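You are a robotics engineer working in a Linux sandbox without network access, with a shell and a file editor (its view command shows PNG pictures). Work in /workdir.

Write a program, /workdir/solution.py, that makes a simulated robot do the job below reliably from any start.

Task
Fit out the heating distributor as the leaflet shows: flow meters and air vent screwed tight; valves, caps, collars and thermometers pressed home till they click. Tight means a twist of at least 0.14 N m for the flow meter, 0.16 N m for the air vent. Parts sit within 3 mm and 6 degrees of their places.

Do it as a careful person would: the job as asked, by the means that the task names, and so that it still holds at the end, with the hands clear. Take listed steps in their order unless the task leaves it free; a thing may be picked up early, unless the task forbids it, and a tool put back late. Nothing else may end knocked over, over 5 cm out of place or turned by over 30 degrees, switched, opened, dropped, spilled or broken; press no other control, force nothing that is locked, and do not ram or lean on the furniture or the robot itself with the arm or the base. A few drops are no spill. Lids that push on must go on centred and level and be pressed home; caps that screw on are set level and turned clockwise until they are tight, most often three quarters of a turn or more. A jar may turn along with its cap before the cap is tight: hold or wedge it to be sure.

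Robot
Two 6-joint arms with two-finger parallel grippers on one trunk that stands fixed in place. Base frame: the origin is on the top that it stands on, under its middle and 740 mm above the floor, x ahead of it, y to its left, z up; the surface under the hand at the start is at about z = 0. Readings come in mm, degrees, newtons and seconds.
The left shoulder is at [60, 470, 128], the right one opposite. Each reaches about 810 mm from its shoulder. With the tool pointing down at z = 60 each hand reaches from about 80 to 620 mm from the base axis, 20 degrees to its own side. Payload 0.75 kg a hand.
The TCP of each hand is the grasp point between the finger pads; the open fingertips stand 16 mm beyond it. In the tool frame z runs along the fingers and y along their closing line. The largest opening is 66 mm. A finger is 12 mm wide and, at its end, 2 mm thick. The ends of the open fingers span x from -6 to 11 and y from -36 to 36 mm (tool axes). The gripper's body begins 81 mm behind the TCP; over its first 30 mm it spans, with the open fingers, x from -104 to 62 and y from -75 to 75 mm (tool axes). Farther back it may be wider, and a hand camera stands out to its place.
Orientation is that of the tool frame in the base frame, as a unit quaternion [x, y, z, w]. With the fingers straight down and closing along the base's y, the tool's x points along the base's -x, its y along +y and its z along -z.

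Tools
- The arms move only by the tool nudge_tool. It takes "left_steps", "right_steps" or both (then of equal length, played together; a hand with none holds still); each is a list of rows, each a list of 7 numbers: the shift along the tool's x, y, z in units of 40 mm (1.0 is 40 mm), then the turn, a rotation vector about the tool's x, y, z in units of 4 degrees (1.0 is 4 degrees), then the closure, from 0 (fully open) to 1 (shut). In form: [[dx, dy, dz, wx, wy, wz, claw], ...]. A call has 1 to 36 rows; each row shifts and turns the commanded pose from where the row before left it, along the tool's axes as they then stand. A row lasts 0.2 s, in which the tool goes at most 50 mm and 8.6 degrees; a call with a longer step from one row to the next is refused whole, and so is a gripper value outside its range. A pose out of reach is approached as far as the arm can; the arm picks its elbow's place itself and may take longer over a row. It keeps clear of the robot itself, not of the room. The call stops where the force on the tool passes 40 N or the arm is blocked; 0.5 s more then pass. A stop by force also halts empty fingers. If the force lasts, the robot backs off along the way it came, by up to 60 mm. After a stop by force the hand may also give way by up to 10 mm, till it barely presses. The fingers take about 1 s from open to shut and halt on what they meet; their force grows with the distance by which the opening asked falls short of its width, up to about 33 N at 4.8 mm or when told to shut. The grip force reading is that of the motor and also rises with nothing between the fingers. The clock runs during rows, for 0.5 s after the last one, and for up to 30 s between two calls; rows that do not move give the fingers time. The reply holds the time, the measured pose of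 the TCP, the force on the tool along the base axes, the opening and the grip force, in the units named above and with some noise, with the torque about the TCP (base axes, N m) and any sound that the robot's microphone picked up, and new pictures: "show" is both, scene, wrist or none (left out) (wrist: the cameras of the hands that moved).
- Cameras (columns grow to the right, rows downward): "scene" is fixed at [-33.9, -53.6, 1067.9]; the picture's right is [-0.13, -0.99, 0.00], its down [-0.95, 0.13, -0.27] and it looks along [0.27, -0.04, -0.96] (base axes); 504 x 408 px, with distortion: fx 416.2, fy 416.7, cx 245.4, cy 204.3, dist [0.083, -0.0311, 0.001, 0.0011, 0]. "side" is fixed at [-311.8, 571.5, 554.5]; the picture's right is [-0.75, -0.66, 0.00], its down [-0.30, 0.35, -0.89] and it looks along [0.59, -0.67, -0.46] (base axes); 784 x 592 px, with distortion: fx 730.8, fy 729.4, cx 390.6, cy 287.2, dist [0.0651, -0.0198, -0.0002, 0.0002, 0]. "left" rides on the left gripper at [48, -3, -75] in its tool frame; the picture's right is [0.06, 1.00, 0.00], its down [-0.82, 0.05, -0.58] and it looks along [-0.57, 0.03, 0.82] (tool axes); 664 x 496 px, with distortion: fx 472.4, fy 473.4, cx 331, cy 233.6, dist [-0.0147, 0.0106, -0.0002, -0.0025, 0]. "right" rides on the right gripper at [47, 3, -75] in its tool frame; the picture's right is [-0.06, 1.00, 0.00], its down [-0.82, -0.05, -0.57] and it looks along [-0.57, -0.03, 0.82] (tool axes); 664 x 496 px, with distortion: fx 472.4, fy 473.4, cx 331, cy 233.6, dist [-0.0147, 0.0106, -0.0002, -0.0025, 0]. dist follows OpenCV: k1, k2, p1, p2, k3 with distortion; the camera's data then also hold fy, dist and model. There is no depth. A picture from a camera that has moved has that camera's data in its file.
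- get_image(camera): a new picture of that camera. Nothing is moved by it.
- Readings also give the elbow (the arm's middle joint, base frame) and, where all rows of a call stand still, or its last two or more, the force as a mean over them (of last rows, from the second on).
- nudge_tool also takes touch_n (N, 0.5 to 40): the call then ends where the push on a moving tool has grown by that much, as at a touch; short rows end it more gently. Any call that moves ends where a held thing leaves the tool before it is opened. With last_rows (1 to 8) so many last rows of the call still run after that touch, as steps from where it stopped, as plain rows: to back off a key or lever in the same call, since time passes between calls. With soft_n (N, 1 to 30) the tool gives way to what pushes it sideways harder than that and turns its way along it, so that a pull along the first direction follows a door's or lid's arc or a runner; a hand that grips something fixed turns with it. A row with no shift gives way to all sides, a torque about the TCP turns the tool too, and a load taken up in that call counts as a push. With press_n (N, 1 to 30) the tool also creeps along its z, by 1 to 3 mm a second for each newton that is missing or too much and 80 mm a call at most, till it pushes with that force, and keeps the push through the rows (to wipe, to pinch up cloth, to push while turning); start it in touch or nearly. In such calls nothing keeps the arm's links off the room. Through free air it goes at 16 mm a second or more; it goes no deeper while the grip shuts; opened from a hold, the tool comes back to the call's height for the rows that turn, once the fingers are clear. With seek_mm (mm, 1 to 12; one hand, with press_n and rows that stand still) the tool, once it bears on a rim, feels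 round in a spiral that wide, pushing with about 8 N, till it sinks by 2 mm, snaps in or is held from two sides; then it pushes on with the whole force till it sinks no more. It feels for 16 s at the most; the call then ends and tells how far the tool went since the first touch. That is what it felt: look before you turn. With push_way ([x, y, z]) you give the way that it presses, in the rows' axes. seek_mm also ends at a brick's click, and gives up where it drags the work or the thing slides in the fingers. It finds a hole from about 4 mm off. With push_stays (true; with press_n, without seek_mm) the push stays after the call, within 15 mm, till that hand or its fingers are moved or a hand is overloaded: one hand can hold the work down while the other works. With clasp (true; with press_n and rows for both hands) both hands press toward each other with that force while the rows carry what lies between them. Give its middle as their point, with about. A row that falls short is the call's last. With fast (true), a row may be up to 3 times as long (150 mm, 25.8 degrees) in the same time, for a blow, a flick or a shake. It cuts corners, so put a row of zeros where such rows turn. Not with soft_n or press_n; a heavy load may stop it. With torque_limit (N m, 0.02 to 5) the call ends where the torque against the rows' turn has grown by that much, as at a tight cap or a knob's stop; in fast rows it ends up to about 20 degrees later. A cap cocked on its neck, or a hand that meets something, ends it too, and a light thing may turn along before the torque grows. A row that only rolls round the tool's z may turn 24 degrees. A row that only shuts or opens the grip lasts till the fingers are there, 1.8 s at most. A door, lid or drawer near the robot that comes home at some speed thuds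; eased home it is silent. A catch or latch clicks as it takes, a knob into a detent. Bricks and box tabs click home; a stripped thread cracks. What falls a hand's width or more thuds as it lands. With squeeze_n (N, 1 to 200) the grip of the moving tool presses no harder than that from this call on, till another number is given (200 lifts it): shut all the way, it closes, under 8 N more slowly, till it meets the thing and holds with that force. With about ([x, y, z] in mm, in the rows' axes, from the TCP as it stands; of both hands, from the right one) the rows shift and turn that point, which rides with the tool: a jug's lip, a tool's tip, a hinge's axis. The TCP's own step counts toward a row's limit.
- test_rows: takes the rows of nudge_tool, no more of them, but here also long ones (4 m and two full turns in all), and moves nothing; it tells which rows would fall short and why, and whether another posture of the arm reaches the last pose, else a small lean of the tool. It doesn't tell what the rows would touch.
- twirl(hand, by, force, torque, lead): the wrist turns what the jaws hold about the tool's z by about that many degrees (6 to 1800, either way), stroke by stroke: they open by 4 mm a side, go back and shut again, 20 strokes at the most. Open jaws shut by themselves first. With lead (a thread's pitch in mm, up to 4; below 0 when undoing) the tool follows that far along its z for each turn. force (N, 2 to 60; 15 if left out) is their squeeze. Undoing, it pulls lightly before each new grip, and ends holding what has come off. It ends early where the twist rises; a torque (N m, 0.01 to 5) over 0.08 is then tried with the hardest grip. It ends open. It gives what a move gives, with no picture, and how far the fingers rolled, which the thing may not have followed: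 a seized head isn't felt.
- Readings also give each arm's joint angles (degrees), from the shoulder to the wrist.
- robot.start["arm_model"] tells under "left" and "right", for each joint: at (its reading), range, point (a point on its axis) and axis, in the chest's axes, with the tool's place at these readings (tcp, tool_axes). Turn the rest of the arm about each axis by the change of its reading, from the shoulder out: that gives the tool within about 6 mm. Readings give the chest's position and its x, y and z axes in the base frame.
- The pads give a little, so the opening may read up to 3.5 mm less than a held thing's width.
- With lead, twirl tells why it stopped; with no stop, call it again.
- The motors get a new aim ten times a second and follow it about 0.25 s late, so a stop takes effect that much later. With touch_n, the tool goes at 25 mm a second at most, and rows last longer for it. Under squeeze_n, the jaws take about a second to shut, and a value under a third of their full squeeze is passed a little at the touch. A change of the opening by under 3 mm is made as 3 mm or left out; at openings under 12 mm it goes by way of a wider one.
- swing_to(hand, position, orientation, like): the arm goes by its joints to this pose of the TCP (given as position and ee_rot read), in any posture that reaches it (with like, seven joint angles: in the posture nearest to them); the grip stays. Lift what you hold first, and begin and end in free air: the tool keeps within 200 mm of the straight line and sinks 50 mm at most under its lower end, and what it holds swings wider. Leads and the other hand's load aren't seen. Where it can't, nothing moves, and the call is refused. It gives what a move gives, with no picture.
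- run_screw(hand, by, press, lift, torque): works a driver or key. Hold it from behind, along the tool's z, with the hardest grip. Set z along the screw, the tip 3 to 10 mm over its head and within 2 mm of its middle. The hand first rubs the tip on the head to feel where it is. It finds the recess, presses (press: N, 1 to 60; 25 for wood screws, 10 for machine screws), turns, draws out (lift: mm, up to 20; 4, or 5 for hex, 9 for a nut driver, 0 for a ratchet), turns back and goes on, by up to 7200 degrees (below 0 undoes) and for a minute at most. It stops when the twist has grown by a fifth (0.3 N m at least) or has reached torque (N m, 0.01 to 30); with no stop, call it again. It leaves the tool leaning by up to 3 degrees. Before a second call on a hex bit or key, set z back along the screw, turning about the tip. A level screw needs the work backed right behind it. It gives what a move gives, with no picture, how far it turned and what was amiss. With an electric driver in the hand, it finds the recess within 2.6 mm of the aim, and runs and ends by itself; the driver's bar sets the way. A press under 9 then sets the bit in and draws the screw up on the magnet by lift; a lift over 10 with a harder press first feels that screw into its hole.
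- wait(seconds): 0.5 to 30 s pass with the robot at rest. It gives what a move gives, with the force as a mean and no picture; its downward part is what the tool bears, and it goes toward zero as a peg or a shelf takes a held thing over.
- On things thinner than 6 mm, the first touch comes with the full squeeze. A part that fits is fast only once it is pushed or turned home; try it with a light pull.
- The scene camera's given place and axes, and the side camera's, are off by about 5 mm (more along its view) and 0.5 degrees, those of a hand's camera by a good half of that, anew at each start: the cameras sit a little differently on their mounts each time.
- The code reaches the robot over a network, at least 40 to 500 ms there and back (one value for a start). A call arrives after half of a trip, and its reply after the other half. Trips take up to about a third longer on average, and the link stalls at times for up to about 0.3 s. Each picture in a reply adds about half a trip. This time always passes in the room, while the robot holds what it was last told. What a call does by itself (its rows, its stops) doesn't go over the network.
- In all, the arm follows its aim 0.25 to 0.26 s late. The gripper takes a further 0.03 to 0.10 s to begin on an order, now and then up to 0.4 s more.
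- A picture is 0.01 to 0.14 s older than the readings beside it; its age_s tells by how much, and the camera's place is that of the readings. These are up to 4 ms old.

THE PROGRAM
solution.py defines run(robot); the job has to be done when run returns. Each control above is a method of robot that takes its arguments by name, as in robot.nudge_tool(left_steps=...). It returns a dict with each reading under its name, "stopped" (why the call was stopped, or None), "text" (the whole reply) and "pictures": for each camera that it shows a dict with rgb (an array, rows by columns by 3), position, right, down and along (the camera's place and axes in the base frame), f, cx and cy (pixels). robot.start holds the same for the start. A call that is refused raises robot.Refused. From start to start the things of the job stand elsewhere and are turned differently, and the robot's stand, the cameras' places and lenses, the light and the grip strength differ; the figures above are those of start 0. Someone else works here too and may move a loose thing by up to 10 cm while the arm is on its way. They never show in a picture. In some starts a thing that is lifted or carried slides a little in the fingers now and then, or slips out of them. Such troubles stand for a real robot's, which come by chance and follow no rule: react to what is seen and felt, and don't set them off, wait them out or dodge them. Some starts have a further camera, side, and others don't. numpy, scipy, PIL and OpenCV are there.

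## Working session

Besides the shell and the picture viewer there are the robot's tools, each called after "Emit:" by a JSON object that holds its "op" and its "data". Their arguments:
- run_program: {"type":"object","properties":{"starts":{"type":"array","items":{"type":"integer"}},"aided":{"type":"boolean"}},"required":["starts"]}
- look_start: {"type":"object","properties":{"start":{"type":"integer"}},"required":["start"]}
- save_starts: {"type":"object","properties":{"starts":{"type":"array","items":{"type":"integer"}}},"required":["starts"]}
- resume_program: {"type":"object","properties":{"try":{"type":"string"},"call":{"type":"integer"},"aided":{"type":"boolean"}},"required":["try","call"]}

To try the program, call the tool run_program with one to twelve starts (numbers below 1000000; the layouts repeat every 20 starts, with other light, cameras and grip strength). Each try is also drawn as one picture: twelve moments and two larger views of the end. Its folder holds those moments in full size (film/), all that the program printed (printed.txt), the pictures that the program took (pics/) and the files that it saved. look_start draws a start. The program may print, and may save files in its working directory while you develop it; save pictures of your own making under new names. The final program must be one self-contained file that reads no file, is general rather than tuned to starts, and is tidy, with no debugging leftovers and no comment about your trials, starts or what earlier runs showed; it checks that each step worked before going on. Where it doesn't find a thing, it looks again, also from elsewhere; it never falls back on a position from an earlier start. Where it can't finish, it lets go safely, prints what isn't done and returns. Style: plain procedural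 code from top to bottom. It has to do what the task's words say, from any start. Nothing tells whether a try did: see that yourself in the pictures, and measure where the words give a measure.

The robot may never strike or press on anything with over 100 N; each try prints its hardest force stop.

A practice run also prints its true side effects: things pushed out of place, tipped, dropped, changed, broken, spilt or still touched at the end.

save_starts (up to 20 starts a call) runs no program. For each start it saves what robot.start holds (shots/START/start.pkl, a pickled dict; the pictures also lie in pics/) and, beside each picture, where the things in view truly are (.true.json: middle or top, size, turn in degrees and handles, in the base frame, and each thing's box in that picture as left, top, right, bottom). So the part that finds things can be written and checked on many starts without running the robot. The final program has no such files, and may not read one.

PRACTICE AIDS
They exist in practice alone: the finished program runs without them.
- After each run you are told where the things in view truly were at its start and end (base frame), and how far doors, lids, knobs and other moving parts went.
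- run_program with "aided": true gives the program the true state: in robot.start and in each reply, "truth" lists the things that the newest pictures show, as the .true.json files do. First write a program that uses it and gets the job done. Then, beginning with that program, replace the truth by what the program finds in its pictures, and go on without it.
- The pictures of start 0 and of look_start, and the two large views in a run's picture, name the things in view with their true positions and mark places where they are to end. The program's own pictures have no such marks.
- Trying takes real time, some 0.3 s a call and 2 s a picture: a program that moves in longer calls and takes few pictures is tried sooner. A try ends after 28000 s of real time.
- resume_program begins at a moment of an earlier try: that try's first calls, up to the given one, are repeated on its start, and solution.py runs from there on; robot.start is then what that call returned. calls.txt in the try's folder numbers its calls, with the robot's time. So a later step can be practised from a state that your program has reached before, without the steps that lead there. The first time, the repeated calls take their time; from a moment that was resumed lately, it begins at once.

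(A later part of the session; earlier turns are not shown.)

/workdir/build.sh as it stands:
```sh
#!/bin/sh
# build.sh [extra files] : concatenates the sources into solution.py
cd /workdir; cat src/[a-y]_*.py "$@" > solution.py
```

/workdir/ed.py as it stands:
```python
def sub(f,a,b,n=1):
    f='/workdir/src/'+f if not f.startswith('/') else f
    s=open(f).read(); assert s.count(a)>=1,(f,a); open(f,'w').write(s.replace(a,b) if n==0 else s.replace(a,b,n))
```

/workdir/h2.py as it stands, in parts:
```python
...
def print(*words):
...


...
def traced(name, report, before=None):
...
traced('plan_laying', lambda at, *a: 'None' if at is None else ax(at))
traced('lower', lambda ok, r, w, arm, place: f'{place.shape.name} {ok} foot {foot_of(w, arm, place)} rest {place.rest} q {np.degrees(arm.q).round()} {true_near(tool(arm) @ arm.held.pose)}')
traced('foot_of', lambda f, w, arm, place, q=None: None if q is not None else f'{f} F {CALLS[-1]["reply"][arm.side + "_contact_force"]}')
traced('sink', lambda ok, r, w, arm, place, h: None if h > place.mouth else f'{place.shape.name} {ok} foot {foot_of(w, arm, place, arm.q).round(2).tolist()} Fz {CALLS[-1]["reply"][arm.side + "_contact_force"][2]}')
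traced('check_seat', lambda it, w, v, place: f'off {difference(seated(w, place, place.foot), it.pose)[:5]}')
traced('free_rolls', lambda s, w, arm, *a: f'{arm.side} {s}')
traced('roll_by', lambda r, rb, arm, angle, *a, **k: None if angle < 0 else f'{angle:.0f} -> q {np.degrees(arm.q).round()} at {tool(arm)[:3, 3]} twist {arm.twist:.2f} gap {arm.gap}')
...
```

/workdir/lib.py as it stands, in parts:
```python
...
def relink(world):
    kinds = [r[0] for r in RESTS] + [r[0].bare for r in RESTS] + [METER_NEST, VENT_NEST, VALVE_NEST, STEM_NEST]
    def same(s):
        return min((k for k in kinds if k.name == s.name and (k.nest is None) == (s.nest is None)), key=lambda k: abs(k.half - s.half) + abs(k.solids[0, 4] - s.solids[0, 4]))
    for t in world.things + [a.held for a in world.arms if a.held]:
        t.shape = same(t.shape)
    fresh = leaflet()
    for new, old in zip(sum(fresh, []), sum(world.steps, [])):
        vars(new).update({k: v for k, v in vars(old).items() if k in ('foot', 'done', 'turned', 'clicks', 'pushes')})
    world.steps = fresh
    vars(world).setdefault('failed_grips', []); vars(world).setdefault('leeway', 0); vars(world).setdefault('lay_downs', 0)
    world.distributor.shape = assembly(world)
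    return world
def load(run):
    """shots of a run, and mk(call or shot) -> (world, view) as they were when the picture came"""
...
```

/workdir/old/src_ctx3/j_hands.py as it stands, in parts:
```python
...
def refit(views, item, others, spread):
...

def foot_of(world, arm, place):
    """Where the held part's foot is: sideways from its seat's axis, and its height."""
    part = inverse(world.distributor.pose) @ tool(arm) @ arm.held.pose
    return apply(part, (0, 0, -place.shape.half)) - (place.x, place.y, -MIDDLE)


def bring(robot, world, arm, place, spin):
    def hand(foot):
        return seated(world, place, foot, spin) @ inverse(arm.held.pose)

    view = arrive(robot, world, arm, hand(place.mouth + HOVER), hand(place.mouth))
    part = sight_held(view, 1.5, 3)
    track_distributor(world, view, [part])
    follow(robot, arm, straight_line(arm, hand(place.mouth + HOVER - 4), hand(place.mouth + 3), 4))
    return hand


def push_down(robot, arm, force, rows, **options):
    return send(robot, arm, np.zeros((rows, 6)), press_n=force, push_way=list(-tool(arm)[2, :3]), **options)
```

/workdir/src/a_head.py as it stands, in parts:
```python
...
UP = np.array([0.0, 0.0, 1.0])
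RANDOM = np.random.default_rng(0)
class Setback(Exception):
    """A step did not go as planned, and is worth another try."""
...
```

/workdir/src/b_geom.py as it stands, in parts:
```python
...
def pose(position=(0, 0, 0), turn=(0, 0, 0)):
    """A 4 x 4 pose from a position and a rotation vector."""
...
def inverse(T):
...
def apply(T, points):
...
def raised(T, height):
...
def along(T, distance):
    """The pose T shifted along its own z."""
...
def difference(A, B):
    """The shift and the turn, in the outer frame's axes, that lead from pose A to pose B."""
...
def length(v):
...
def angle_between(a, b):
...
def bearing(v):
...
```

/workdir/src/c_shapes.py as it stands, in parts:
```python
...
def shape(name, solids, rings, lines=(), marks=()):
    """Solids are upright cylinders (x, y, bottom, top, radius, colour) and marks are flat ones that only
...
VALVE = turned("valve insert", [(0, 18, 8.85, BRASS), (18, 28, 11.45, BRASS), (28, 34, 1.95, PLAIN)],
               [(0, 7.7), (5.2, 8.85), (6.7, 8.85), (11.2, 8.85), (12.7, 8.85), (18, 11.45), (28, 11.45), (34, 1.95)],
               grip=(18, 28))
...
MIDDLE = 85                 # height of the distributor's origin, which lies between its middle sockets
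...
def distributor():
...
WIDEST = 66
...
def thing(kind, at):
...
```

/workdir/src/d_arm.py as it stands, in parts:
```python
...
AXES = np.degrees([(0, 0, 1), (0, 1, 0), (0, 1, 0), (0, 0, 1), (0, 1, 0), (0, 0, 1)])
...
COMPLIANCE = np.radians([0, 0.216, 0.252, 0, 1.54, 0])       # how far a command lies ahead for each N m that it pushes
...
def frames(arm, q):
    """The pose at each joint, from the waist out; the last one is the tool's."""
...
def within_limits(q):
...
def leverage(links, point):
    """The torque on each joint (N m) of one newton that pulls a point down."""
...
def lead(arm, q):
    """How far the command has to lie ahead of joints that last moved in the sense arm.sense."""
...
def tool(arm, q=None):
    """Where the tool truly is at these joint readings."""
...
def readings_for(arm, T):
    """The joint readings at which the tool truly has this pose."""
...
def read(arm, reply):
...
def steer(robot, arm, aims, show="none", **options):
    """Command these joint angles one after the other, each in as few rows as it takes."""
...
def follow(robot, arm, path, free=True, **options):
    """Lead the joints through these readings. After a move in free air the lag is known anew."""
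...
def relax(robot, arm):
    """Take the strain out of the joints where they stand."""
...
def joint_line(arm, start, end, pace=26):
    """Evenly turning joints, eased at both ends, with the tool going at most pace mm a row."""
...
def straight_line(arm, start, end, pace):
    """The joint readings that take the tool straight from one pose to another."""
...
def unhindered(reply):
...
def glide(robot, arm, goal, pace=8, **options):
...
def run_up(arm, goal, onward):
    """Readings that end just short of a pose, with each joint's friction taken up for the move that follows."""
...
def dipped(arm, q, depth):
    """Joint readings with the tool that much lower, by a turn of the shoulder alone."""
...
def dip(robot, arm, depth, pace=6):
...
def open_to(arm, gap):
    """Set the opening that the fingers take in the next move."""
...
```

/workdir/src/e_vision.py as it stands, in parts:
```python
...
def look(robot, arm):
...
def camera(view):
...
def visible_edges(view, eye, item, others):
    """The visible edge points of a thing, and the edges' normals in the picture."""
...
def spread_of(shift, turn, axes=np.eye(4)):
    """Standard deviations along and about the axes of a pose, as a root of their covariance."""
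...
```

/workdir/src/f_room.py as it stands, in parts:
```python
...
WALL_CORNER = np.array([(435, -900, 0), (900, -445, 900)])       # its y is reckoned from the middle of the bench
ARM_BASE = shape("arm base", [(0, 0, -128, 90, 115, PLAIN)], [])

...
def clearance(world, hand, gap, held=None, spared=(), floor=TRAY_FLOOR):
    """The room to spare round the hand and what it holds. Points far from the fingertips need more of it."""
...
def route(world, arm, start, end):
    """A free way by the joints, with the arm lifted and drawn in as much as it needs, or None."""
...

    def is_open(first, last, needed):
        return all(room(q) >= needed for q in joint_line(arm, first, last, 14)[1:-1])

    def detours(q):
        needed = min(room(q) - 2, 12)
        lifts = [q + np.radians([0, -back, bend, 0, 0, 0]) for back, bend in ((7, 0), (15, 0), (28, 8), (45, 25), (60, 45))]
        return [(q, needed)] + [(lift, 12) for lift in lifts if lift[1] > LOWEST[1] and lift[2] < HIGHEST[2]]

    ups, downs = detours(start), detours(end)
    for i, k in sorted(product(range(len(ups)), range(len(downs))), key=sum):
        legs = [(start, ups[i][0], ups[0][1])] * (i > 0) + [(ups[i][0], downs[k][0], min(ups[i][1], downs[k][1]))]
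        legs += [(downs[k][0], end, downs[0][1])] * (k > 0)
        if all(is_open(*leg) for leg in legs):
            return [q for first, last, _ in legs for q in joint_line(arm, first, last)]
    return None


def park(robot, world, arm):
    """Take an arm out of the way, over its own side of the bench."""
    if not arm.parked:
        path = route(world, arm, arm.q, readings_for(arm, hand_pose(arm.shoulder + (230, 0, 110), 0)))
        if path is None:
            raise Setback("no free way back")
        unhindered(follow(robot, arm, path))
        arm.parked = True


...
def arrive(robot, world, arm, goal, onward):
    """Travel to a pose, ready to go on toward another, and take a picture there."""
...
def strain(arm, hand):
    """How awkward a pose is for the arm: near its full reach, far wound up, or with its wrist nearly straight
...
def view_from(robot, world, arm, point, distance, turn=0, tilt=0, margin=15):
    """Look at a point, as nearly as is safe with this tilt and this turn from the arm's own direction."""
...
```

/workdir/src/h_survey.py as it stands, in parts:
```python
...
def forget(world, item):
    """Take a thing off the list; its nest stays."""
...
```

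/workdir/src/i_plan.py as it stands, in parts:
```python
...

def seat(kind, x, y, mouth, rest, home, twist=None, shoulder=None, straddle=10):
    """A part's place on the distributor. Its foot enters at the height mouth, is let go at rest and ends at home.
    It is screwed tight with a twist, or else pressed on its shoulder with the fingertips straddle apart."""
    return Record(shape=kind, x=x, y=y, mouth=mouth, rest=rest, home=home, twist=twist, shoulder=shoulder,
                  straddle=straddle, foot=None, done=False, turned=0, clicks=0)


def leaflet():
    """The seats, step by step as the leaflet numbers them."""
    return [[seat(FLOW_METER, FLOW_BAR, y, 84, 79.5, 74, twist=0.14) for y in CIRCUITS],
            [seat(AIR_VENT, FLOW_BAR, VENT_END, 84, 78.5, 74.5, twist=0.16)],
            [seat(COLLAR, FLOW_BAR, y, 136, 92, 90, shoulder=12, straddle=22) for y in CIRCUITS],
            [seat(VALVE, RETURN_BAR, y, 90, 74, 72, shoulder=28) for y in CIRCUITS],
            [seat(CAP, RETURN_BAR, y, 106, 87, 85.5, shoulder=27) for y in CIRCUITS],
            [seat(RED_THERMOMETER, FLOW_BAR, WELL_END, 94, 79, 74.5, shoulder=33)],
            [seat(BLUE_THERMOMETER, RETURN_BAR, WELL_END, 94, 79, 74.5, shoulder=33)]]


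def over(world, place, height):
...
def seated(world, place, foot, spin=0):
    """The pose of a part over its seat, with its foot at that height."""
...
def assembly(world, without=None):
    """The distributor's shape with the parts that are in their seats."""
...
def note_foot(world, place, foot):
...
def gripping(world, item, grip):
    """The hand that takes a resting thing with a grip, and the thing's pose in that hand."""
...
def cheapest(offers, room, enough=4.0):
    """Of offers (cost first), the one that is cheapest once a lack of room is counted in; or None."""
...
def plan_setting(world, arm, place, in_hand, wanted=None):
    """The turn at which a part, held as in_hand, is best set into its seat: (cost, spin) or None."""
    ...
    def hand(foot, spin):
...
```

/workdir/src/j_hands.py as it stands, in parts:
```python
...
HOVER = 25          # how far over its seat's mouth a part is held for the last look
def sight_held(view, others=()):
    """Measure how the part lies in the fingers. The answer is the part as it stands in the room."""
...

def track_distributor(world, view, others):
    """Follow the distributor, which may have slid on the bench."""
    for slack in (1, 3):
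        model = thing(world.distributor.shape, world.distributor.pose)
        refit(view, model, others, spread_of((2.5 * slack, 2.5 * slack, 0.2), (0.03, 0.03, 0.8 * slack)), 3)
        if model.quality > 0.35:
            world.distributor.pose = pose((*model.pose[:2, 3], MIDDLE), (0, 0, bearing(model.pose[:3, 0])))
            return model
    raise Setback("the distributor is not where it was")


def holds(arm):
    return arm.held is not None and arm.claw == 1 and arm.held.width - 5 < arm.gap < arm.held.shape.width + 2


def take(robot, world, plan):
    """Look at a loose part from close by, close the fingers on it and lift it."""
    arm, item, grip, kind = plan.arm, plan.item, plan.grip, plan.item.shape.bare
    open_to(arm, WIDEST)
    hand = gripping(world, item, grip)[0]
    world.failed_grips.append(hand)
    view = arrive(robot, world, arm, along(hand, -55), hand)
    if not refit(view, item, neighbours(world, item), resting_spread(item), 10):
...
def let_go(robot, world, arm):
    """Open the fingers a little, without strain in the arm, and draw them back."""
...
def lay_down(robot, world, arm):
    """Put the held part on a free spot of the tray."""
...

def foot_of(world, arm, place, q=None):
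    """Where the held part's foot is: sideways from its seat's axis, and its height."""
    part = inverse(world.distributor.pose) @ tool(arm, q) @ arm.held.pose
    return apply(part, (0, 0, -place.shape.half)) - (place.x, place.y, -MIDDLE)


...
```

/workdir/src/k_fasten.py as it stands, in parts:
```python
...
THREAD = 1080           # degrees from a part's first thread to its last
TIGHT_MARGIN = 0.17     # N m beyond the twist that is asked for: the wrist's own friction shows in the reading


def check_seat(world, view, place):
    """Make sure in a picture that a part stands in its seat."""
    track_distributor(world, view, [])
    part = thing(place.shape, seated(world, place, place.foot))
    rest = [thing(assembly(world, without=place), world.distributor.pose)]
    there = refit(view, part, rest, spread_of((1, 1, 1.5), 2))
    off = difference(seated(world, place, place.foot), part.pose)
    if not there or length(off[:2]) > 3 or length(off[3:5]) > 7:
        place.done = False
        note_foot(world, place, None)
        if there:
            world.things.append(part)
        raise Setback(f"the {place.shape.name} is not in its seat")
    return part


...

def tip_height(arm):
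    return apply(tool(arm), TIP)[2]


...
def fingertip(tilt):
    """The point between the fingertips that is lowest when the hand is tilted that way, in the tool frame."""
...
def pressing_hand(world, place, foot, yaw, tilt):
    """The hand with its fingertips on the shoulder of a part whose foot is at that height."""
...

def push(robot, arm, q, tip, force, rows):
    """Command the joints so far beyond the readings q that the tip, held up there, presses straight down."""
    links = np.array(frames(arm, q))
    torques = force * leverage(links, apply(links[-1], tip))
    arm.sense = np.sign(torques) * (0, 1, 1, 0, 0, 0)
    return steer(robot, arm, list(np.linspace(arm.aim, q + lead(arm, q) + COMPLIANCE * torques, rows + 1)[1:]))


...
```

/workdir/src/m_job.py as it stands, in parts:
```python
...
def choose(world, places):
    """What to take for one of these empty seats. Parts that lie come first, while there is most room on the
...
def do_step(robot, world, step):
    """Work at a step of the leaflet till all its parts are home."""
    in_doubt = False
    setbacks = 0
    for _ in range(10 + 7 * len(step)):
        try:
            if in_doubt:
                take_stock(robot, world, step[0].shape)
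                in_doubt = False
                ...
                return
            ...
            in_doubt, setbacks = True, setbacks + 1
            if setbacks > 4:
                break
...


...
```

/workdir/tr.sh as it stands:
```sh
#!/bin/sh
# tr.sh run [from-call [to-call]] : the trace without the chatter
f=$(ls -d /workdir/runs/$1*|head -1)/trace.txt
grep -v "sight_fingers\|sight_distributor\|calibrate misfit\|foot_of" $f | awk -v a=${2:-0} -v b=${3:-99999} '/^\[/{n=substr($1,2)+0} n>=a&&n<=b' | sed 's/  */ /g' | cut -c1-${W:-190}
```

```bash
cd /workdir && export OMP_NUM_THREADS=1 && cat > t26.py <<'E'
from lib import *
def mark(run,call):
    run=glob.glob(f'runs/{run}*')[0];M=pickle.load(open(run+'/marks.pkl','rb'));return relink(pickle.loads(M[call]))
def explain(w,arm,goal,onward):
    ending=run_up(arm,goal,onward);print('from',np.degrees(arm.q),'to',np.degrees(ending[0]),within_limits(ending[0]))
    room=lambda q:clearance(w,tool(arm,q),max(arm.gap,WIDEST*(1-arm.claw)),arm.held)
    for q in (arm.q,ending[0]):
        print(' room',round(room(q),1))
        for back,bend in ((7,0),(15,0),(28,8),(45,25),(60,45)):
            l=q+np.radians([0,-back,bend,0,0,0]);print('   ',back,bend,np.round([room(x) for x in joint_line(arm,q,l,14)]).tolist()[:16])
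if __name__=='__main__':
    shots,mk=load('019_start8');w,v=mk(1157);arm=w.arms[0];plan=choose(w,[p for p in w.steps[4] if p.foot is None]);hand=gripping(w,plan.item,plan.grip)[0]
    explain(w,arm,along(hand,-55),hand)
    w,v=mk(187);arm=w.arms[0];plan=choose(w,[p for p in w.steps[3] if p.foot is None]);hand,ih=gripping(w,plan.item,plan.grip);forget(w,plan.item)
    arm.q=readings_for(arm,raised(hand,32));arm.held=thing(VALVE,ih);arm.claw=1;arm.gap=22
    spin=plan_setting(w,arm,plan.place,ih,plan.spin)[1];planned=seated(w,plan.place,115,spin)@inverse(ih);print(plan.spin,spin)
    explain(w,arm,planned,raised(planned,-25))
E
python3 t26.py
```

```text
from [-16.79 -11.89 122.36  -0.65  80.94  -1.03] to [ 13.50  -7.76 131.75 -27.47  65.60 114.46] True
 room 14.5
    7 0 [13.0, 10.0, 6.0, 5.0]
    15 0 [13.0, 9.0, 4.0, 8.0, 13.0, 15.0]
    28 8 [10.0, 1.0, -5.0, -2.0, -1.0, -9.0, -12.0]
    45 25 [9.0, -1.0, -16.0, -19.0, -23.0, -27.0, -33.0, -41.0, -50.0, -59.0, -66.0, -69.0]
    60 45 [10.0, -0.0, -15.0, -24.0, -30.0, -36.0, -43.0, -51.0, -59.0, -67.0, -77.0, -87.0, -98.0, -110.0, -111.0, -111.0]
 room 5.6
    7 0 [5.0, 2.0, -0.0, -1.0]
    15 0 [4.0, 2.0, -2.0, -7.0, -10.0, -11.0]
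    28 8 [2.0, -6.0, -18.0, -29.0, -38.0, -43.0, -44.0]
    45 25 [0.0, -11.0, -26.0, -42.0, -55.0, -67.0, -77.0, -89.0, -99.0, -105.0, -108.0]
    60 45 [0.0, -10.0, -25.0, -39.0, -54.0, -67.0, -79.0, -91.0, -102.0, -112.0, -112.0, -108.0, -109.0, -110.0, -108.0, -102.0]
60 60
from [  0.39   2.13 136.65 -71.47  33.52 108.06] to [-54.28  30.03  77.13 -41.52  58.80 -103.79] True
 room 14.7
    7 0 [15.0, 17.0, 15.0, 13.0, 13.0]
    15 0 [15.0, 17.0, 14.0, 13.0, 13.0, 13.0, 14.0, 14.0]
    28 8 [16.0, 12.0, 4.0, -0.0, -4.0, -7.0, -11.0, -14.0, -13.0, -13.0]
    45 25 [17.0, 7.0, -8.0, -15.0, -23.0, -31.0, -38.0, -43.0, -53.0, -58.0, -67.0, -73.0, -75.0]
    60 45 [16.0, 6.0, -9.0, -19.0, -29.0, -37.0, -45.0, -56.0, -64.0, -74.0, -81.0, -89.0, -98.0, -107.0, -115.0, -111.0]
 room 29.6
    7 0 [34.0, 42.0, 54.0, 66.0, 95.0, 104.0, 108.0]
    15 0 [34.0, 43.0, 56.0, 69.0, 99.0, 112.0, 113.0, 111.0, 108.0, 105.0, 103.0, 102.0]
    28 8 [34.0, 43.0, 55.0, 65.0, 98.0, 109.0, 106.0, 102.0, 99.0, 96.0, 93.0, 91.0, 89.0, 88.0, 88.0, 88.0]
    45 25 [34.0, 42.0, 51.0, 58.0, 65.0, 102.0, 98.0, 94.0, 91.0, 89.0, 88.0, 88.0, 89.0, 91.0, 94.0, 94.0]
    60 45 [33.0, 40.0, 45.0, 50.0, 56.0, 63.0, 93.0, 90.0, 88.0, 88.0, 89.0, 92.0, 94.0, 93.0, 91.0, 89.0]
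```

```bash
cd /workdir && ./tr.sh 019_start9 500 535 | grep -v "^ " | cut -c1-170; grep -h "sight_held\| take gap" runs/019_start9/trace.txt runs/019_start10/trace.txt| sed 's/  */ /g' | cut -c1-70 | head -60 | paste - - - | cut -c1-200
```

```text
[501 996s] ## mark 501 valve insert
[502 1002s] refit distributor [320.5 -5.8 -0.4] q 0.57 c 0.85 
[502 1002s] refit valve insert [280.5 -5.4 90.9 -166.0 0.4] q 0.65 c 0.93 true valve i [280.0, -6.0, 90.0] 0
[502 1002s] check_seat off [-0.1 0.1 -0.1 0.1 -0.3]
[504 1008s] come_down left err [2.6 -1.7 10.1 -1.1 -0.5 0.1] q [-65.0 35.0 66.0 1.0 62.0 1.0]
[505 1009s] * snap 
[505 1009s] push 5 -> tip [283.2 -6.7 100.9] tilt 17.0 F [1.8, -5.6, 17.6]
[505 1009s] relax from [287.3 -15.6 103.9] F [1.8, -5.6, 17.6]
[507 1013s] ## mark 507 valve insert
[507 1013s] choose valve insert [329.1 394.5 22.0 -160.4 0.9] cost 0.6 left {'lean': 20, 'spin': 15, 'station': None, 'lift': 0, 'width': np.float64(22.9), 'gap': np.floa
[508 1019s] choose valve insert [328.8 394.1 22.3 -168.4 1.0] cost 0.6 left {'lean': 20, 'spin': 15, 'station': None, 'lift': 0, 'width': np.float64(22.9), 'gap': np.floa
[509 1028s] refit valve insert [328.5 393.8 22.8 -173.0 0.8] q 0.59 c 0.88 true valve i [327.0, 395.0, 21.0] 0
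[513 1036s] take gap 22.0 held [7.9 0.0 20.1 -179.7 159.7]
[514 1039s] * None stopped in row 7 (left hand): the held thing left the tool; the commanded pose is now the measured one
[514 1039s] advance raised Setback('the arm was stopped: stopped in row 7 (left hand): the held thing left the tool; the comman
[514 1039s] !! Setback: the arm was stopped: stopped in row 7 (left hand): the held thing left the tool; the commanded pose is now the measured one
[514 1039s] relax from [384.9 288.7 119.0] F [0.8, -0.9, -0.5]
[522 1094s] survey_tray left [326.5 316.1 -1.7]
[522 1094s] ## mark 522 valve insert
[522 1094s] choose valve insert [363.5 335.3 21.8 169.3 0.3] cost 0.6 left {'lean': 20, 'spin': 300, 'station': None, 'lift': 0, 'width': np.float64(22.9), 'gap': np.floa
[523 1104s] choose valve insert [363.7 335.7 22.3 165.4 0.6] cost 0.6 left {'lean': 20, 'spin': 300, 'station': None, 'lift': 0, 'width': np.float64(22.9), 'gap': np.floa
[524 1113s] refit valve insert [363.6 336.5 23.1 -179.2 0.6] q 0.57 c 0.79 true valve i [362.0, 336.0, 21.0] 0
[528 1121s] take gap 22.0 held [8.1 0.0 19.6 -180.0 160.0]
[529 1128s] refit valve insert [275.9 -60.6 131.7 -74.9 0.2] q 0.58 c 0.74 true valve i [276.0, -61.0, 131.0] 0
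[529 1128s] sight_held [7.8 0.0 19.2 -178.6 160.3]
[529 1128s] refit distributor [320.4 -6.1 -0.5] q 0.52 c 0.90 
[530 1132s] aside (0, 0)
[36 300s] take gap 22.0 held [-4.9 0.0 15.5 -0.1 124.9]	[37 306s] sight_held [-5.2 0.0 13.2 0.1 125.0]	[88 377s] sight_held [-5.1 -0.0 13.1 -0.2 125.1]
[143 455s] sight_held [-5.1 0.1 13.1 -0.2 125.1]	[185 515s] sight_held [-5.1 0.1 13.2 -0.4 125.3]	[227 600s] take gap 22.0 held [-3.4 0.0 17.5 -0.4 135.1]
[228 609s] sight_held [-2.4 0.0 16.4 -0.3 135.4]	[288 694s] sight_held [-2.3 0.1 17.1 -0.2 137.8]	[342 770s] sight_held [-2.3 -0.0 17.0 -0.1 137.6]
[383 829s] sight_held [-2.3 -0.0 16.9 0.0 137.5]	[460 936s] sight_held [-2.3 -0.0 16.8 0.1 137.3]	[513 1036s] take gap 22.0 held [7.9 0.0 20.1 -179.7 159.7]
[528 1121s] take gap 22.0 held [8.1 0.0 19.6 -180.0 160.0]	[529 1128s] sight_held [7.8 0.0 19.2 -178.6 160.3]	[589 1213s] sight_held [7.7 0.0 19.1 -179.1 161.8]
[648 1296s] sight_held [7.6 0.0 18.9 179.9 162.6]	[693 1361s] sight_held [7.6 -0.0 18.8 179.9 162.7]	[727 1447s] take gap 31.0 held [4.9 0.0 10.5 179.4 165.1]
[728 1452s] sight_held [3.8 0.0 10.0 178.6 165.0]	[747 1482s] sight_held [3.8 0.0 10.0 178.4 165.0]	[775 1547s] take gap 31.7 held [4.5 0.0 11.3 -179.4 159.9]
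[776 1554s] sight_held [4.3 0.1 10.5 -178.2 159.7]	[805 1598s] sight_held [4.3 0.2 10.5 -177.9 159.9]	[831 1638s] sight_held [4.3 0.1 10.5 -178.0 160.1]
[942 1988s] take gap 31.0 held [3.3 0.0 10.8 -0.5 154.9]	[943 1996s] sight_held [3.2 0.0 10.0 -0.6 155.4]	[968 2034s] sight_held [3.2 0.0 9.9 -0.8 155.3]
[983 2058s] sight_held [3.2 0.0 10.0 -0.9 155.4]	[1010 2131s] take gap 34.6 held [15.5 0.0 20.2 179.9 135.0]	[1012 2141s] sight_held [16.8 -0.2 19.4 179.1 135.0]
[1020 2186s] sight_held [16.8 -0.2 19.4 178.9 135.1]	[1028 2231s] sight_held [16.8 -0.2 19.4 178.9 135.2]	[1036 2276s] sight_held [17.7 -0.1 18.9 179.8 135.1]
[1044 2321s] sight_held [18.4 0.0 20.8 -179.9 137.9]	[1045 2331s] sight_held [18.5 -0.0 20.7 -179.9 137.8]	[1056 2366s] take gap 34.2 held [8.3 0.0 22.7 -179.0 160.2]
[1057 2371s] sight_held [8.3 0.2 21.8 -177.0 160.7]	[1083 2409s] sight_held [8.2 0.2 21.9 -176.5 161.3]	[1095 2429s] sight_held [8.1 0.2 21.9 -176.5 161.5]
[1138 2493s] sight_held [7.5 0.2 22.0 -177.4 165.1]	[1228 2625s] sight_held [6.6 0.2 23.5 -176.9 169.4]	[1246 2705s] take gap 34.2 held [10.1 0.0 23.5 -179.5 164.8]
[1247 2712s] sight_held [10.6 0.1 22.5 -177.3 164.8]	[1268 2744s] sight_held [10.5 0.2 22.5 -176.9 164.8]	[1284 2770s] sight_held [10.5 0.2 22.6 -177.1 164.8]
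[36 303s] take gap 22.4 held [11.0 0.0 9.1 -179.9 89.9]	[38 314s] sight_held [11.7 0.4 6.8 -178.0 88.5]	[48 350s] take gap 22.1 held [-4.0 0.0 18.0 0.4 139.9]
[49 358s] sight_held [-3.7 0.0 17.0 0.7 139.1]	[97 417s] sight_held [-3.6 -0.1 16.9 0.5 139.3]	[160 493s] sight_held [-3.2 -0.1 17.1 0.5 140.2]
[208 551s] sight_held [-3.3 -0.1 17.4 0.5 140.0]	[287 674s] take gap 22.1 held [-0.1 0.0 7.7 -0.1 74.8]	[289 686s] sight_held [0.1 0.1 6.4 -1.4 74.6]
[299 722s] take gap 22.1 held [-2.9 0.0 17.0 -0.3 140.3]	[300 730s] sight_held [-3.1 0.0 15.9 -0.4 140.1]	[354 797s] sight_held [-3.0 -0.0 15.4 -0.3 139.4]
[411 866s] sight_held [-3.0 0.0 15.6 -0.4 139.6]	[460 925s] sight_held [-2.9 0.0 15.3 -0.5 139.3]	[553 1071s] take gap 21.9 held [8.2 0.0 19.4 -179.2 159.9]
```

```bash
cd /workdir && export OMP_NUM_THREADS=1 && python3 - <<'E'
from ed import sub
s=open('src/j_hands.py').read()
a=s.index('def foot_of(')
s=s[:a]+'''def foot_of(world, arm, place):
    """Where the held part's foot is: sideways from its seat's axis, and its height."""
    part = inverse(world.distributor.pose) @ tool(arm) @ arm.held.pose
    return apply(part, (0, 0, -place.shape.half)) - (place.x, place.y, -MIDDLE)


def line_up(robot, world, arm, place, spin):
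    """Hold the part over its seat and measure both, till they agree with the plan. The answer is the spin."""
    tracked = False
    for _ in range(5):
        setting = plan_setting(world, arm, place, arm.held.pose, spin)
        if setting is None:
            lay_down(robot, world, arm)
            raise Setback("the part could not be set as it was held")
        spin = setting[1]
        planned = seated(world, place, place.mouth + HOVER, spin) @ inverse(arm.held.pose)
        view = arrive(robot, world, arm, planned, raised(planned, -HOVER))
        tracked = track_distributor(world, view, [sight_held(view)]) or tracked
        change = difference(planned, seated(world, place, place.mouth + HOVER, spin) @ inverse(arm.held.pose))
        if not tracked:
            tracked = bool(view_seat(robot, world, arm, place, 0))
        elif length(change[:3]) < 5 and length(change[3:]) < 4:
            return spin
    raise Setback("the part does not keep still in the fingers")


def swaying(arm, path, radius):
    """A path with a widening spiral laid over it. The shoulder is left out, so that it keeps its push."""
    links = np.array(frames(arm, path[0]))
    rates = np.cross(links[np.arange(6), :3, AXES.argmax(1)], links[-1, :3, 3] - links[:, :3, 3])
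    rates[1] = 0
    turns = rates @ np.linalg.inv(rates.T @ rates + 900 * np.eye(3))
    radii = np.r_[np.linspace(0.3, 1, len(path) - 2), 0, 0] * radius
    return [q + r * turns @ (np.cos(row), np.sin(row), 0) for row, (q, r) in enumerate(zip(path, radii))]


def lower(robot, world, arm, place, spin):
    """Lower the part into its seat by stages, so that it bears only lightly on what stops it.
    At the mouth, and wherever it sticks, the hand works it in with small circles."""
    def line(start, end, pace):
        start, end = (seated(world, place, foot, spin) @ inverse(arm.held.pose) for foot in (start, end))
        return straight_line(arm, start, end, pace)

    unhindered(follow(robot, arm, line(place.mouth + HOVER - 4, place.mouth + 4, 4)))
    foot, radius = foot_of(world, arm, place)[2], 2
    while foot > place.rest + 1.5 and radius < 5.5:
        goal = max(min(foot, place.mouth + 2) - 7, place.rest - 3)
        path = swaying(arm, line(foot, goal, (foot - goal) / 22), radius) if radius else line(foot, goal, 1.5)
        unhindered(follow(robot, arm, path, free=False))
        before, foot = foot, foot_of(world, arm, place)[2]
        radius = 0 if foot < min(goal + 2.5, before - 2) else max(radius + 1, 2)


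def is_down(robot, world, arm, place):
    """Whether the held part stands well inside its seat. A picture tells if it has slid or turned in the fingers."""
    view = look(robot, arm)
    part = thing(place.shape, tool(arm) @ arm.held.pose)
    if refit(view, part, [world.distributor], spread_of((2.5, 0.4, 2.5), (1, 4, 1), tool(arm)), 8) and part.quality > 0.4:
        arm.held.pose = inverse(tool(arm)) @ part.pose
    tilt = angle_between((tool(arm) @ arm.held.pose)[:3, 2], UP)
    return tilt < 5 and foot_of(world, arm, place)[2] < place.rest + max(2.5, 0.4 * (place.mouth - place.rest))


def clicks(world):
    return sum(arm.clicks for arm in world.arms)


def set_in(robot, world, arm, place, spin):
    """Put the held part into its seat and let it go."""
    place.turned, place.clicks = 0, clicks(world)
    for _ in range(4):
        spin = line_up(robot, world, arm, place, spin)
        lower(robot, world, arm, place, spin)
        if is_down(robot, world, arm, place) or clicks(world) > place.clicks:
            note_foot(world, place, place.rest)
            world.lay_downs = 0
            let_go(robot, world, arm)
            return
        relax(robot, arm)
        glide(robot, arm, raised(tool(arm), place.mouth + 12 - foot_of(world, arm, place)[2]), 5)
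    lay_down(robot, world, arm)
    raise Setback("the part did not go into its seat")
'''
a=s.index('def track_distributor(');b=s.index('def holds(')
s=s[:a]+'''def track_distributor(world, view, others):
    """Follow the distributor, which may have slid on the bench. False if too little of it shows."""
    if len(visible_edges(view, camera(view), world.distributor, others)[0]) < 70:
        return False
    for slack in (1, 3):
        model = thing(world.distributor.shape, world.distributor.pose)
        refit(view, model, others, spread_of((2.5 * slack, 2.5 * slack, 0.2), (0.03, 0.03, 0.8 * slack)), 3)
        if model.quality > 0.35:
            world.distributor.pose = pose((*model.pose[:2, 3], MIDDLE), (0, 0, bearing(model.pose[:3, 0])))
            return True
    return False


def view_seat(robot, world, arm, place, turn):
    """A clear picture of a seat and of the distributor round it."""
    view = view_from(robot, world, arm, over(world, place, MIDDLE), 190, turn)
    if not track_distributor(world, view, [thing(arm.held.shape, tool(arm) @ arm.held.pose)] if arm.held else []):
        raise Setback("the distributor is not where it was")
    return view


'''+s[b:]
open('src/j_hands.py','w').write(s)

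s=open('src/k_fasten.py').read()
a=s.index('def check_seat(');b=s.index('def tip_height(')
s=s[:a]+'''def sight_seated(world, view, place):
    """Whether a picture shows a part standing in its seat; and the part, if it shows there or close by."""
    part = thing(place.shape, seated(world, place, place.foot))
    clear = refit(view, part, [thing(assembly(world, without=place), world.distributor.pose)], spread_of((1, 1, 2), 2))
    off = difference(seated(world, place, place.foot), part.pose)
    there = part.quality + 0.3 * part.colour > 0.45 and length(off[:2]) < 3 and length(off[3:5]) < 7 and off[2] > -5
    if there and off[2] > 2 and not place.twist:
        note_foot(world, place, place.foot + off[2])
    return there, part if clear else None


def check_seat(robot, world, arm, place):
    """Make sure, from several sides if need be, that a part stands in its seat."""
    for turn in (0, 60, -60):
        there, part = sight_seated(world, view_seat(robot, world, arm, place, turn), place)
        if there:
            return
    note_foot(world, place, None)
    if part:
        world.things.append(part)
    raise Setback(f"the {place.shape.name} is not in its seat")


def come_down(robot, world, arm, place, hand, gap):
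    """Look at a seated part from above, then lower the fingers to just over the pose that hand() gives.
    The shoulder does nearly all of it, so that no other joint has to turn round against its friction."""
    def arrive_above():
        return arrive(robot, world, arm, tool(arm, dipped(arm, readings_for(arm, hand()), -45)), hand())

    open_to(arm, WIDEST)
    view = arrive_above()
    if not (track_distributor(world, view, []) and sight_seated(world, view, place)[0]):
        check_seat(robot, world, arm, place)
        track_distributor(world, arrive_above(), [])
    q = readings_for(arm, hand())
    open_to(arm, gap)
    unhindered(follow(robot, arm, joint_line(arm, arm.q, dipped(arm, q, -25), 6)))
    unhindered(follow(robot, arm, joint_line(arm, arm.q, dipped(arm, q, -6), 6)))


'''+s[b:]
a=s.index('def push(')
s=s[:a]+'''def push(robot, arm, q, tip, force):
    """Command the joints so far beyond the readings q that the tip, held up there, presses straight down.
    The wrist rocks a little meanwhile, which frees a part that is cocked in its bore."""
    links = np.array(frames(arm, q))
    torques = force * leverage(links, apply(links[-1], tip))
    arm.sense = np.sign(torques) * (0, 1, 1, 0, 0, 0)
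    aim = q + lead(arm, q) + COMPLIANCE * torques
    shares = ((0.4, 0), (0.8, 1), (1, 1), (1, -1), (1, -1), (1, 0))
    return steer(robot, arm, [arm.aim + share * (aim - arm.aim) + rock * ROCKING for share, rock in shares])


def plan_pressing(world, place):
    """The arm, and the turn and tilt of its hand, for pressing a part. The hand leans only in the arm's own
    plane, where the wrist is stiff."""
    def room(arm, yaw, tilt):
        return clearance(world, pressing_hand(world, place, place.foot + 1, yaw, tilt), place.straddle) + 2.5

    offers = []
    for arm in world.arms:
        outward = bearing(over(world, place, 0) - arm.shoulder)
        ways = [(outward + turn, 0) for turn in range(0, 360, 15)]
        ways += [way for lean in (10, 17) for way in ((outward, lean), (outward + 180, -lean))]
        offers += [(strain(arm, pressing_hand(world, place, place.foot, *way)) + (way[1] / 30) ** 2
                    + (0.3 + place.presses) * RANDOM.random(), arm, *way) for way in ways]
    best = cheapest(offers, room, 3)
    if best is None:
        raise Setback("no room to press the part")
    return best[1:]


def press(robot, world, place):
    """Push a part down with the fingertips, harder and harder, till it clicks."""
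    def left_to_go():
        return apply(tool(arm), fingertip(tilt))[2] - place.home - place.shoulder

    arm, yaw, tilt = plan_pressing(world, place)
    come_down(robot, world, arm, place, lambda: pressing_hand(world, place, place.foot, yaw, tilt), place.straddle)
    q = dipped(arm, arm.q, left_to_go())
    for force in range(5, 40, 4):
        stopped = push(robot, arm, q, fingertip(tilt), force)["stopped"]
        if stopped or clicks(world) > place.clicks or left_to_go() < -5:
            break
    missed = left_to_go() < -5
    relax(robot, arm)
    dip(robot, arm, -50, 9)
    place.presses += 1
    place.done = clicks(world) > place.clicks
    if place.done:
        note_foot(world, place, place.home)
    elif missed or place.presses % 4 == 0:
        check_seat(robot, world, arm, place)
        raise Setback(f"the {place.shape.name} did not click")
'''
s=s.replace('''shows in the reading
''','''shows in the reading
ROCKING = np.radians([0, 0, 0, 0.6, 0.5, 3])
''')
open('src/k_fasten.py','w').write(s)
sub('i_plan.py',"turned=0, clicks=0)","turned=0, presses=0, clicks=0)")
sub('i_plan.py',"shoulder=None, straddle=10)","shoulder=None, straddle=3)")
sub('i_plan.py',"90, 74, 72, shoulder=28)","90, 74, 72, shoulder=28, straddle=10)")
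s=open('src/f_room.py').read()
a=s.index('    def detours(q):');b=s.index('def park(')
s=s[:a]+'''    def detours(q):
        lifts = [q + np.radians([0, -back, bend, 0, 0, 0]) for back, bend in LIFTS]
        return [q] + [lift for lift in lifts if within_limits(lift) and is_open(q, lift)]

    if is_open(start, end):
        return joint_line(arm, start, end)
    offers = [[start, up, down, end] for up, down in product(detours(start), detours(end))]
    for corners in sorted(offers, key=lambda corners: length(np.diff(corners, axis=0)[:, :3]).sum()):
        if is_open(*corners[1:3]):
            return [q for first, last in zip(corners, corners[1:]) if first is not last for q in joint_line(arm, first, last)]
    return None


'''+s[b:]
s=s.replace('''    def is_open(first, last, needed):
        return all(''','''    def is_open(first, last):
        needed = min([12] + [margin for q, margin in margins if q is first or q is last])
        return all(''')
s=s.replace('''    if is_open(start, end):''','''    margins = [(q, room(q) - 2) for q in (start, end)]
    if is_open(start, end):''')
s=s.replace('''ARM_BASE = shape''','''LIFTS = [(7, 0), (3, -10), (15, 0), (8, -25), (28, 8), (20, -35), (45, 25), (60, 45)]       # shoulder back, elbow bent
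ARM_BASE = shape''')
open('src/f_room.py','w').write(s)
sub('m_job.py',"range(10 + 7 * len(step))","range(16 + 9 * len(step))")
sub('m_job.py',"setbacks > 4","setbacks > 5")
s=open('h2.py').read()
import re
s=s.replace("traced('lower', lambda ok, r, w, arm, place:","traced('is_down', lambda ok, r, w, arm, place:")
s='\n'.join(l for l in s.split('\n') if not l.startswith("traced('sink'") and not l.startswith("traced('check_seat'"))
s=s.replace("traced('free_rolls'","traced('sight_seated', lambda o, w, v, place: f'{o[0]} foot {place.foot:.1f}')\ntraced('track_distributor', lambda ok, w, v, o: None if ok else 'False')\ntraced('swaying', lambda p, arm, path, r: f'{r}')\ntraced('free_rolls'")
s=s.replace("'clicks', 'pushes')","'clicks', 'presses')")
open('h2.py','w').write(s)
s=open('lib.py').read();s=s.replace("'clicks', 'pushes')","'clicks', 'presses')");open('lib.py','w').write(s)
E
sed -n '/^def route/,/^def park/p' src/f_room.py
cat > t27.py <<'E'
from t26 import *
shots,mk=load('019_start8');w,v=mk(1157);arm=w.arms[0];plan=choose(w,[p for p in w.steps[4] if p.foot is None]);hand=gripping(w,plan.item,plan.grip)[0]
t=time.time();p=route(w,arm,arm.q,run_up(arm,along(hand,-55),hand)[0]);print(p and len(p),time.time()-t)
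w,v=mk(187);arm=w.arms[0];plan=choose(w,[p for p in w.steps[3] if p.foot is None]);hand,ih=gripping(w,plan.item,plan.grip);forget(w,plan.item)
arm.q=readings_for(arm,raised(hand,32));arm.held=thing(VALVE,ih);arm.claw=1;arm.gap=22
planned=seated(w,plan.place,115,plan.spin)@inverse(ih)
t=time.time();p=route(w,arm,arm.q,run_up(arm,planned,raised(planned,-25))[0]);print(p and len(p),time.time()-t)
q=readings_for(arm,planned);P=swaying(arm,[q]*12,2.5)
for x in P: print(np.degrees(x-q),difference(tool(arm,q),tool(arm,x)))
for run in ('019_start13','019_start9'):
  shots,mk=load(run);out=[]
  for s in shots[24:]:
    w=relink(pickle.loads(s['world']));a=w.arms[s['side']=='right']
    if a.held and tool(a)[2,3]>105:
        w,v=mk(s);a=v.arm;out.append((s['call'],len(visible_edges(v,camera(v),w.distributor,[thing(a.held.shape,tool(a)@a.held.pose)])[0])))
  print(out)
E
python3 t27.py
```

```text
def route(world, arm, start, end):
    """A free way by the joints, with the arm lifted and drawn in as much as it needs, or None."""
    def room(q):
        return clearance(world, tool(arm, q), max(arm.gap, WIDEST * (1 - arm.claw)), arm.held)

    def is_open(first, last):
        needed = min([12] + [margin for q, margin in margins if q is first or q is last])
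        return all(room(q) >= needed for q in joint_line(arm, first, last, 14)[1:-1])

    def detours(q):
        lifts = [q + np.radians([0, -back, bend, 0, 0, 0]) for back, bend in LIFTS]
        return [q] + [lift for lift in lifts if within_limits(lift) and is_open(q, lift)]

    margins = [(q, room(q) - 2) for q in (start, end)]
    if is_open(start, end):
        return joint_line(arm, start, end)
    offers = [[start, up, down, end] for up, down in product(detours(start), detours(end))]
    for corners in sorted(offers, key=lambda corners: length(np.diff(corners, axis=0)[:, :3]).sum()):
        if is_open(*corners[1:3]):
            return [q for first, last in zip(corners, corners[1:]) if first is not last for q in joint_line(arm, first, last)]
    return None


def park(robot, world, arm):
22 0.1861255168914795
38 0.46294593811035156
[  0.05   0.00  -0.00   0.02  -0.11   0.00] [  0.75   0.00   0.02  -0.04  -0.08   0.11]
[  0.12   0.00  -0.01   0.01   0.19   0.00] [  0.52   0.77  -0.03   0.09   0.10   0.00]
[  0.09   0.00  -0.02  -0.02   0.41   0.00] [ -0.45   1.00  -0.06   0.18   0.25  -0.16]
[ -0.06   0.00  -0.00  -0.04   0.25   0.00] [ -1.31   0.18  -0.04   0.10   0.18  -0.21]
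[ -0.20   0.00   0.02  -0.02  -0.24   0.00] [ -1.02  -1.12   0.04  -0.11  -0.12  -0.04]
[ -0.16   0.00   0.02   0.02  -0.61   0.00] [  0.45  -1.59   0.10  -0.27  -0.37   0.22]
[  0.06   0.00   0.01   0.05  -0.44   0.00] [  1.82  -0.50   0.07  -0.18  -0.30   0.32]
[  0.26   0.00  -0.02   0.04   0.23   0.00] [  1.61   1.35  -0.03   0.12   0.10   0.11]
[  0.24   0.00  -0.03  -0.02   0.80   0.00] [ -0.28   2.21  -0.11   0.35   0.48  -0.26]
[ -0.03   0.00  -0.01  -0.07   0.66   0.00] [ -2.24   0.99  -0.09   0.28   0.44  -0.43]
[  0.00   0.00   0.00   0.00   0.00   0.00] [  0.00   0.00   0.00   0.00   0.00   0.00]
[  0.00   0.00   0.00   0.00   0.00   0.00] [  0.00   0.00   0.00   0.00   0.00   0.00]
[(64, 277), (65, 401), (119, 225), (173, 338), (215, 387), (271, 371), (320, 365), (360, 363), (446, 362), (560, 287), (614, 279), (667, 283), (730, 166), (777, 165), (829, 166), (871, 170), (940, 438), (960, 429), (994, 308), (1019, 292), (1052, 190), (1073, 193), (1108, 0), (1116, 0), (1124, 0), (1132, 0), (1140, 0), (1154, 508), (1173, 495), (1183, 504), (1250, 508), (1295, 503), (1319, 499), (1328, 498), (1395, 498), (1442, 505), (1468, 506), (1493, 500), (1523, 501), (1586, 468), (1605, 493), (1645, 493), (1655, 491), (1734, 472), (1763, 464), (1774, 468), (1809, 467)]
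[(37, 477), (88, 444), (143, 458), (185, 470), (228, 487), (288, 477), (342, 460), (383, 472), (460, 472), (529, 173), (589, 169), (648, 172), (693, 176), (728, 429), (747, 432), (776, 273), (805, 272), (831, 267), (943, 382), (968, 373), (983, 362), (1012, 0), (1020, 0), (1028, 0), (1036, 0), (1044, 0), (1057, 510), (1083, 514), (1095, 511), (1138, 513), (1247, 512), (1268, 514), (1284, 510)]
```

```bash
cd /workdir && export OMP_NUM_THREADS=1 && python3 - <<'E'
from ed import sub
sub('f_room.py','''    def is_open(first, last):
        needed = min([12] + [margin for q, margin in margins if q is first or q is last])
        return all(room(q) >= needed for q in joint_line(arm, first, last, 14)[1:-1])
''','''    def needed(q):
        return min(12, *(margin + 0.1 * length(tool(arm, q)[:3, 3] - point) for point, margin in ends))

    def is_open(first, last):
        return all(room(q) >= needed(q) for q in joint_line(arm, first, last, 14)[1:])
''')
sub('f_room.py',"margins = [(q, room(q) - 2) for q in (start, end)]","ends = [(tool(arm, q)[:3, 3], room(q) - 3) for q in (start, end)]")
E
python3 t27.py | head -2; ./build.sh h2.py && python3 -c "import solution"
```

```text
22 0.2532980442047119
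38 0.5939090251922607
```

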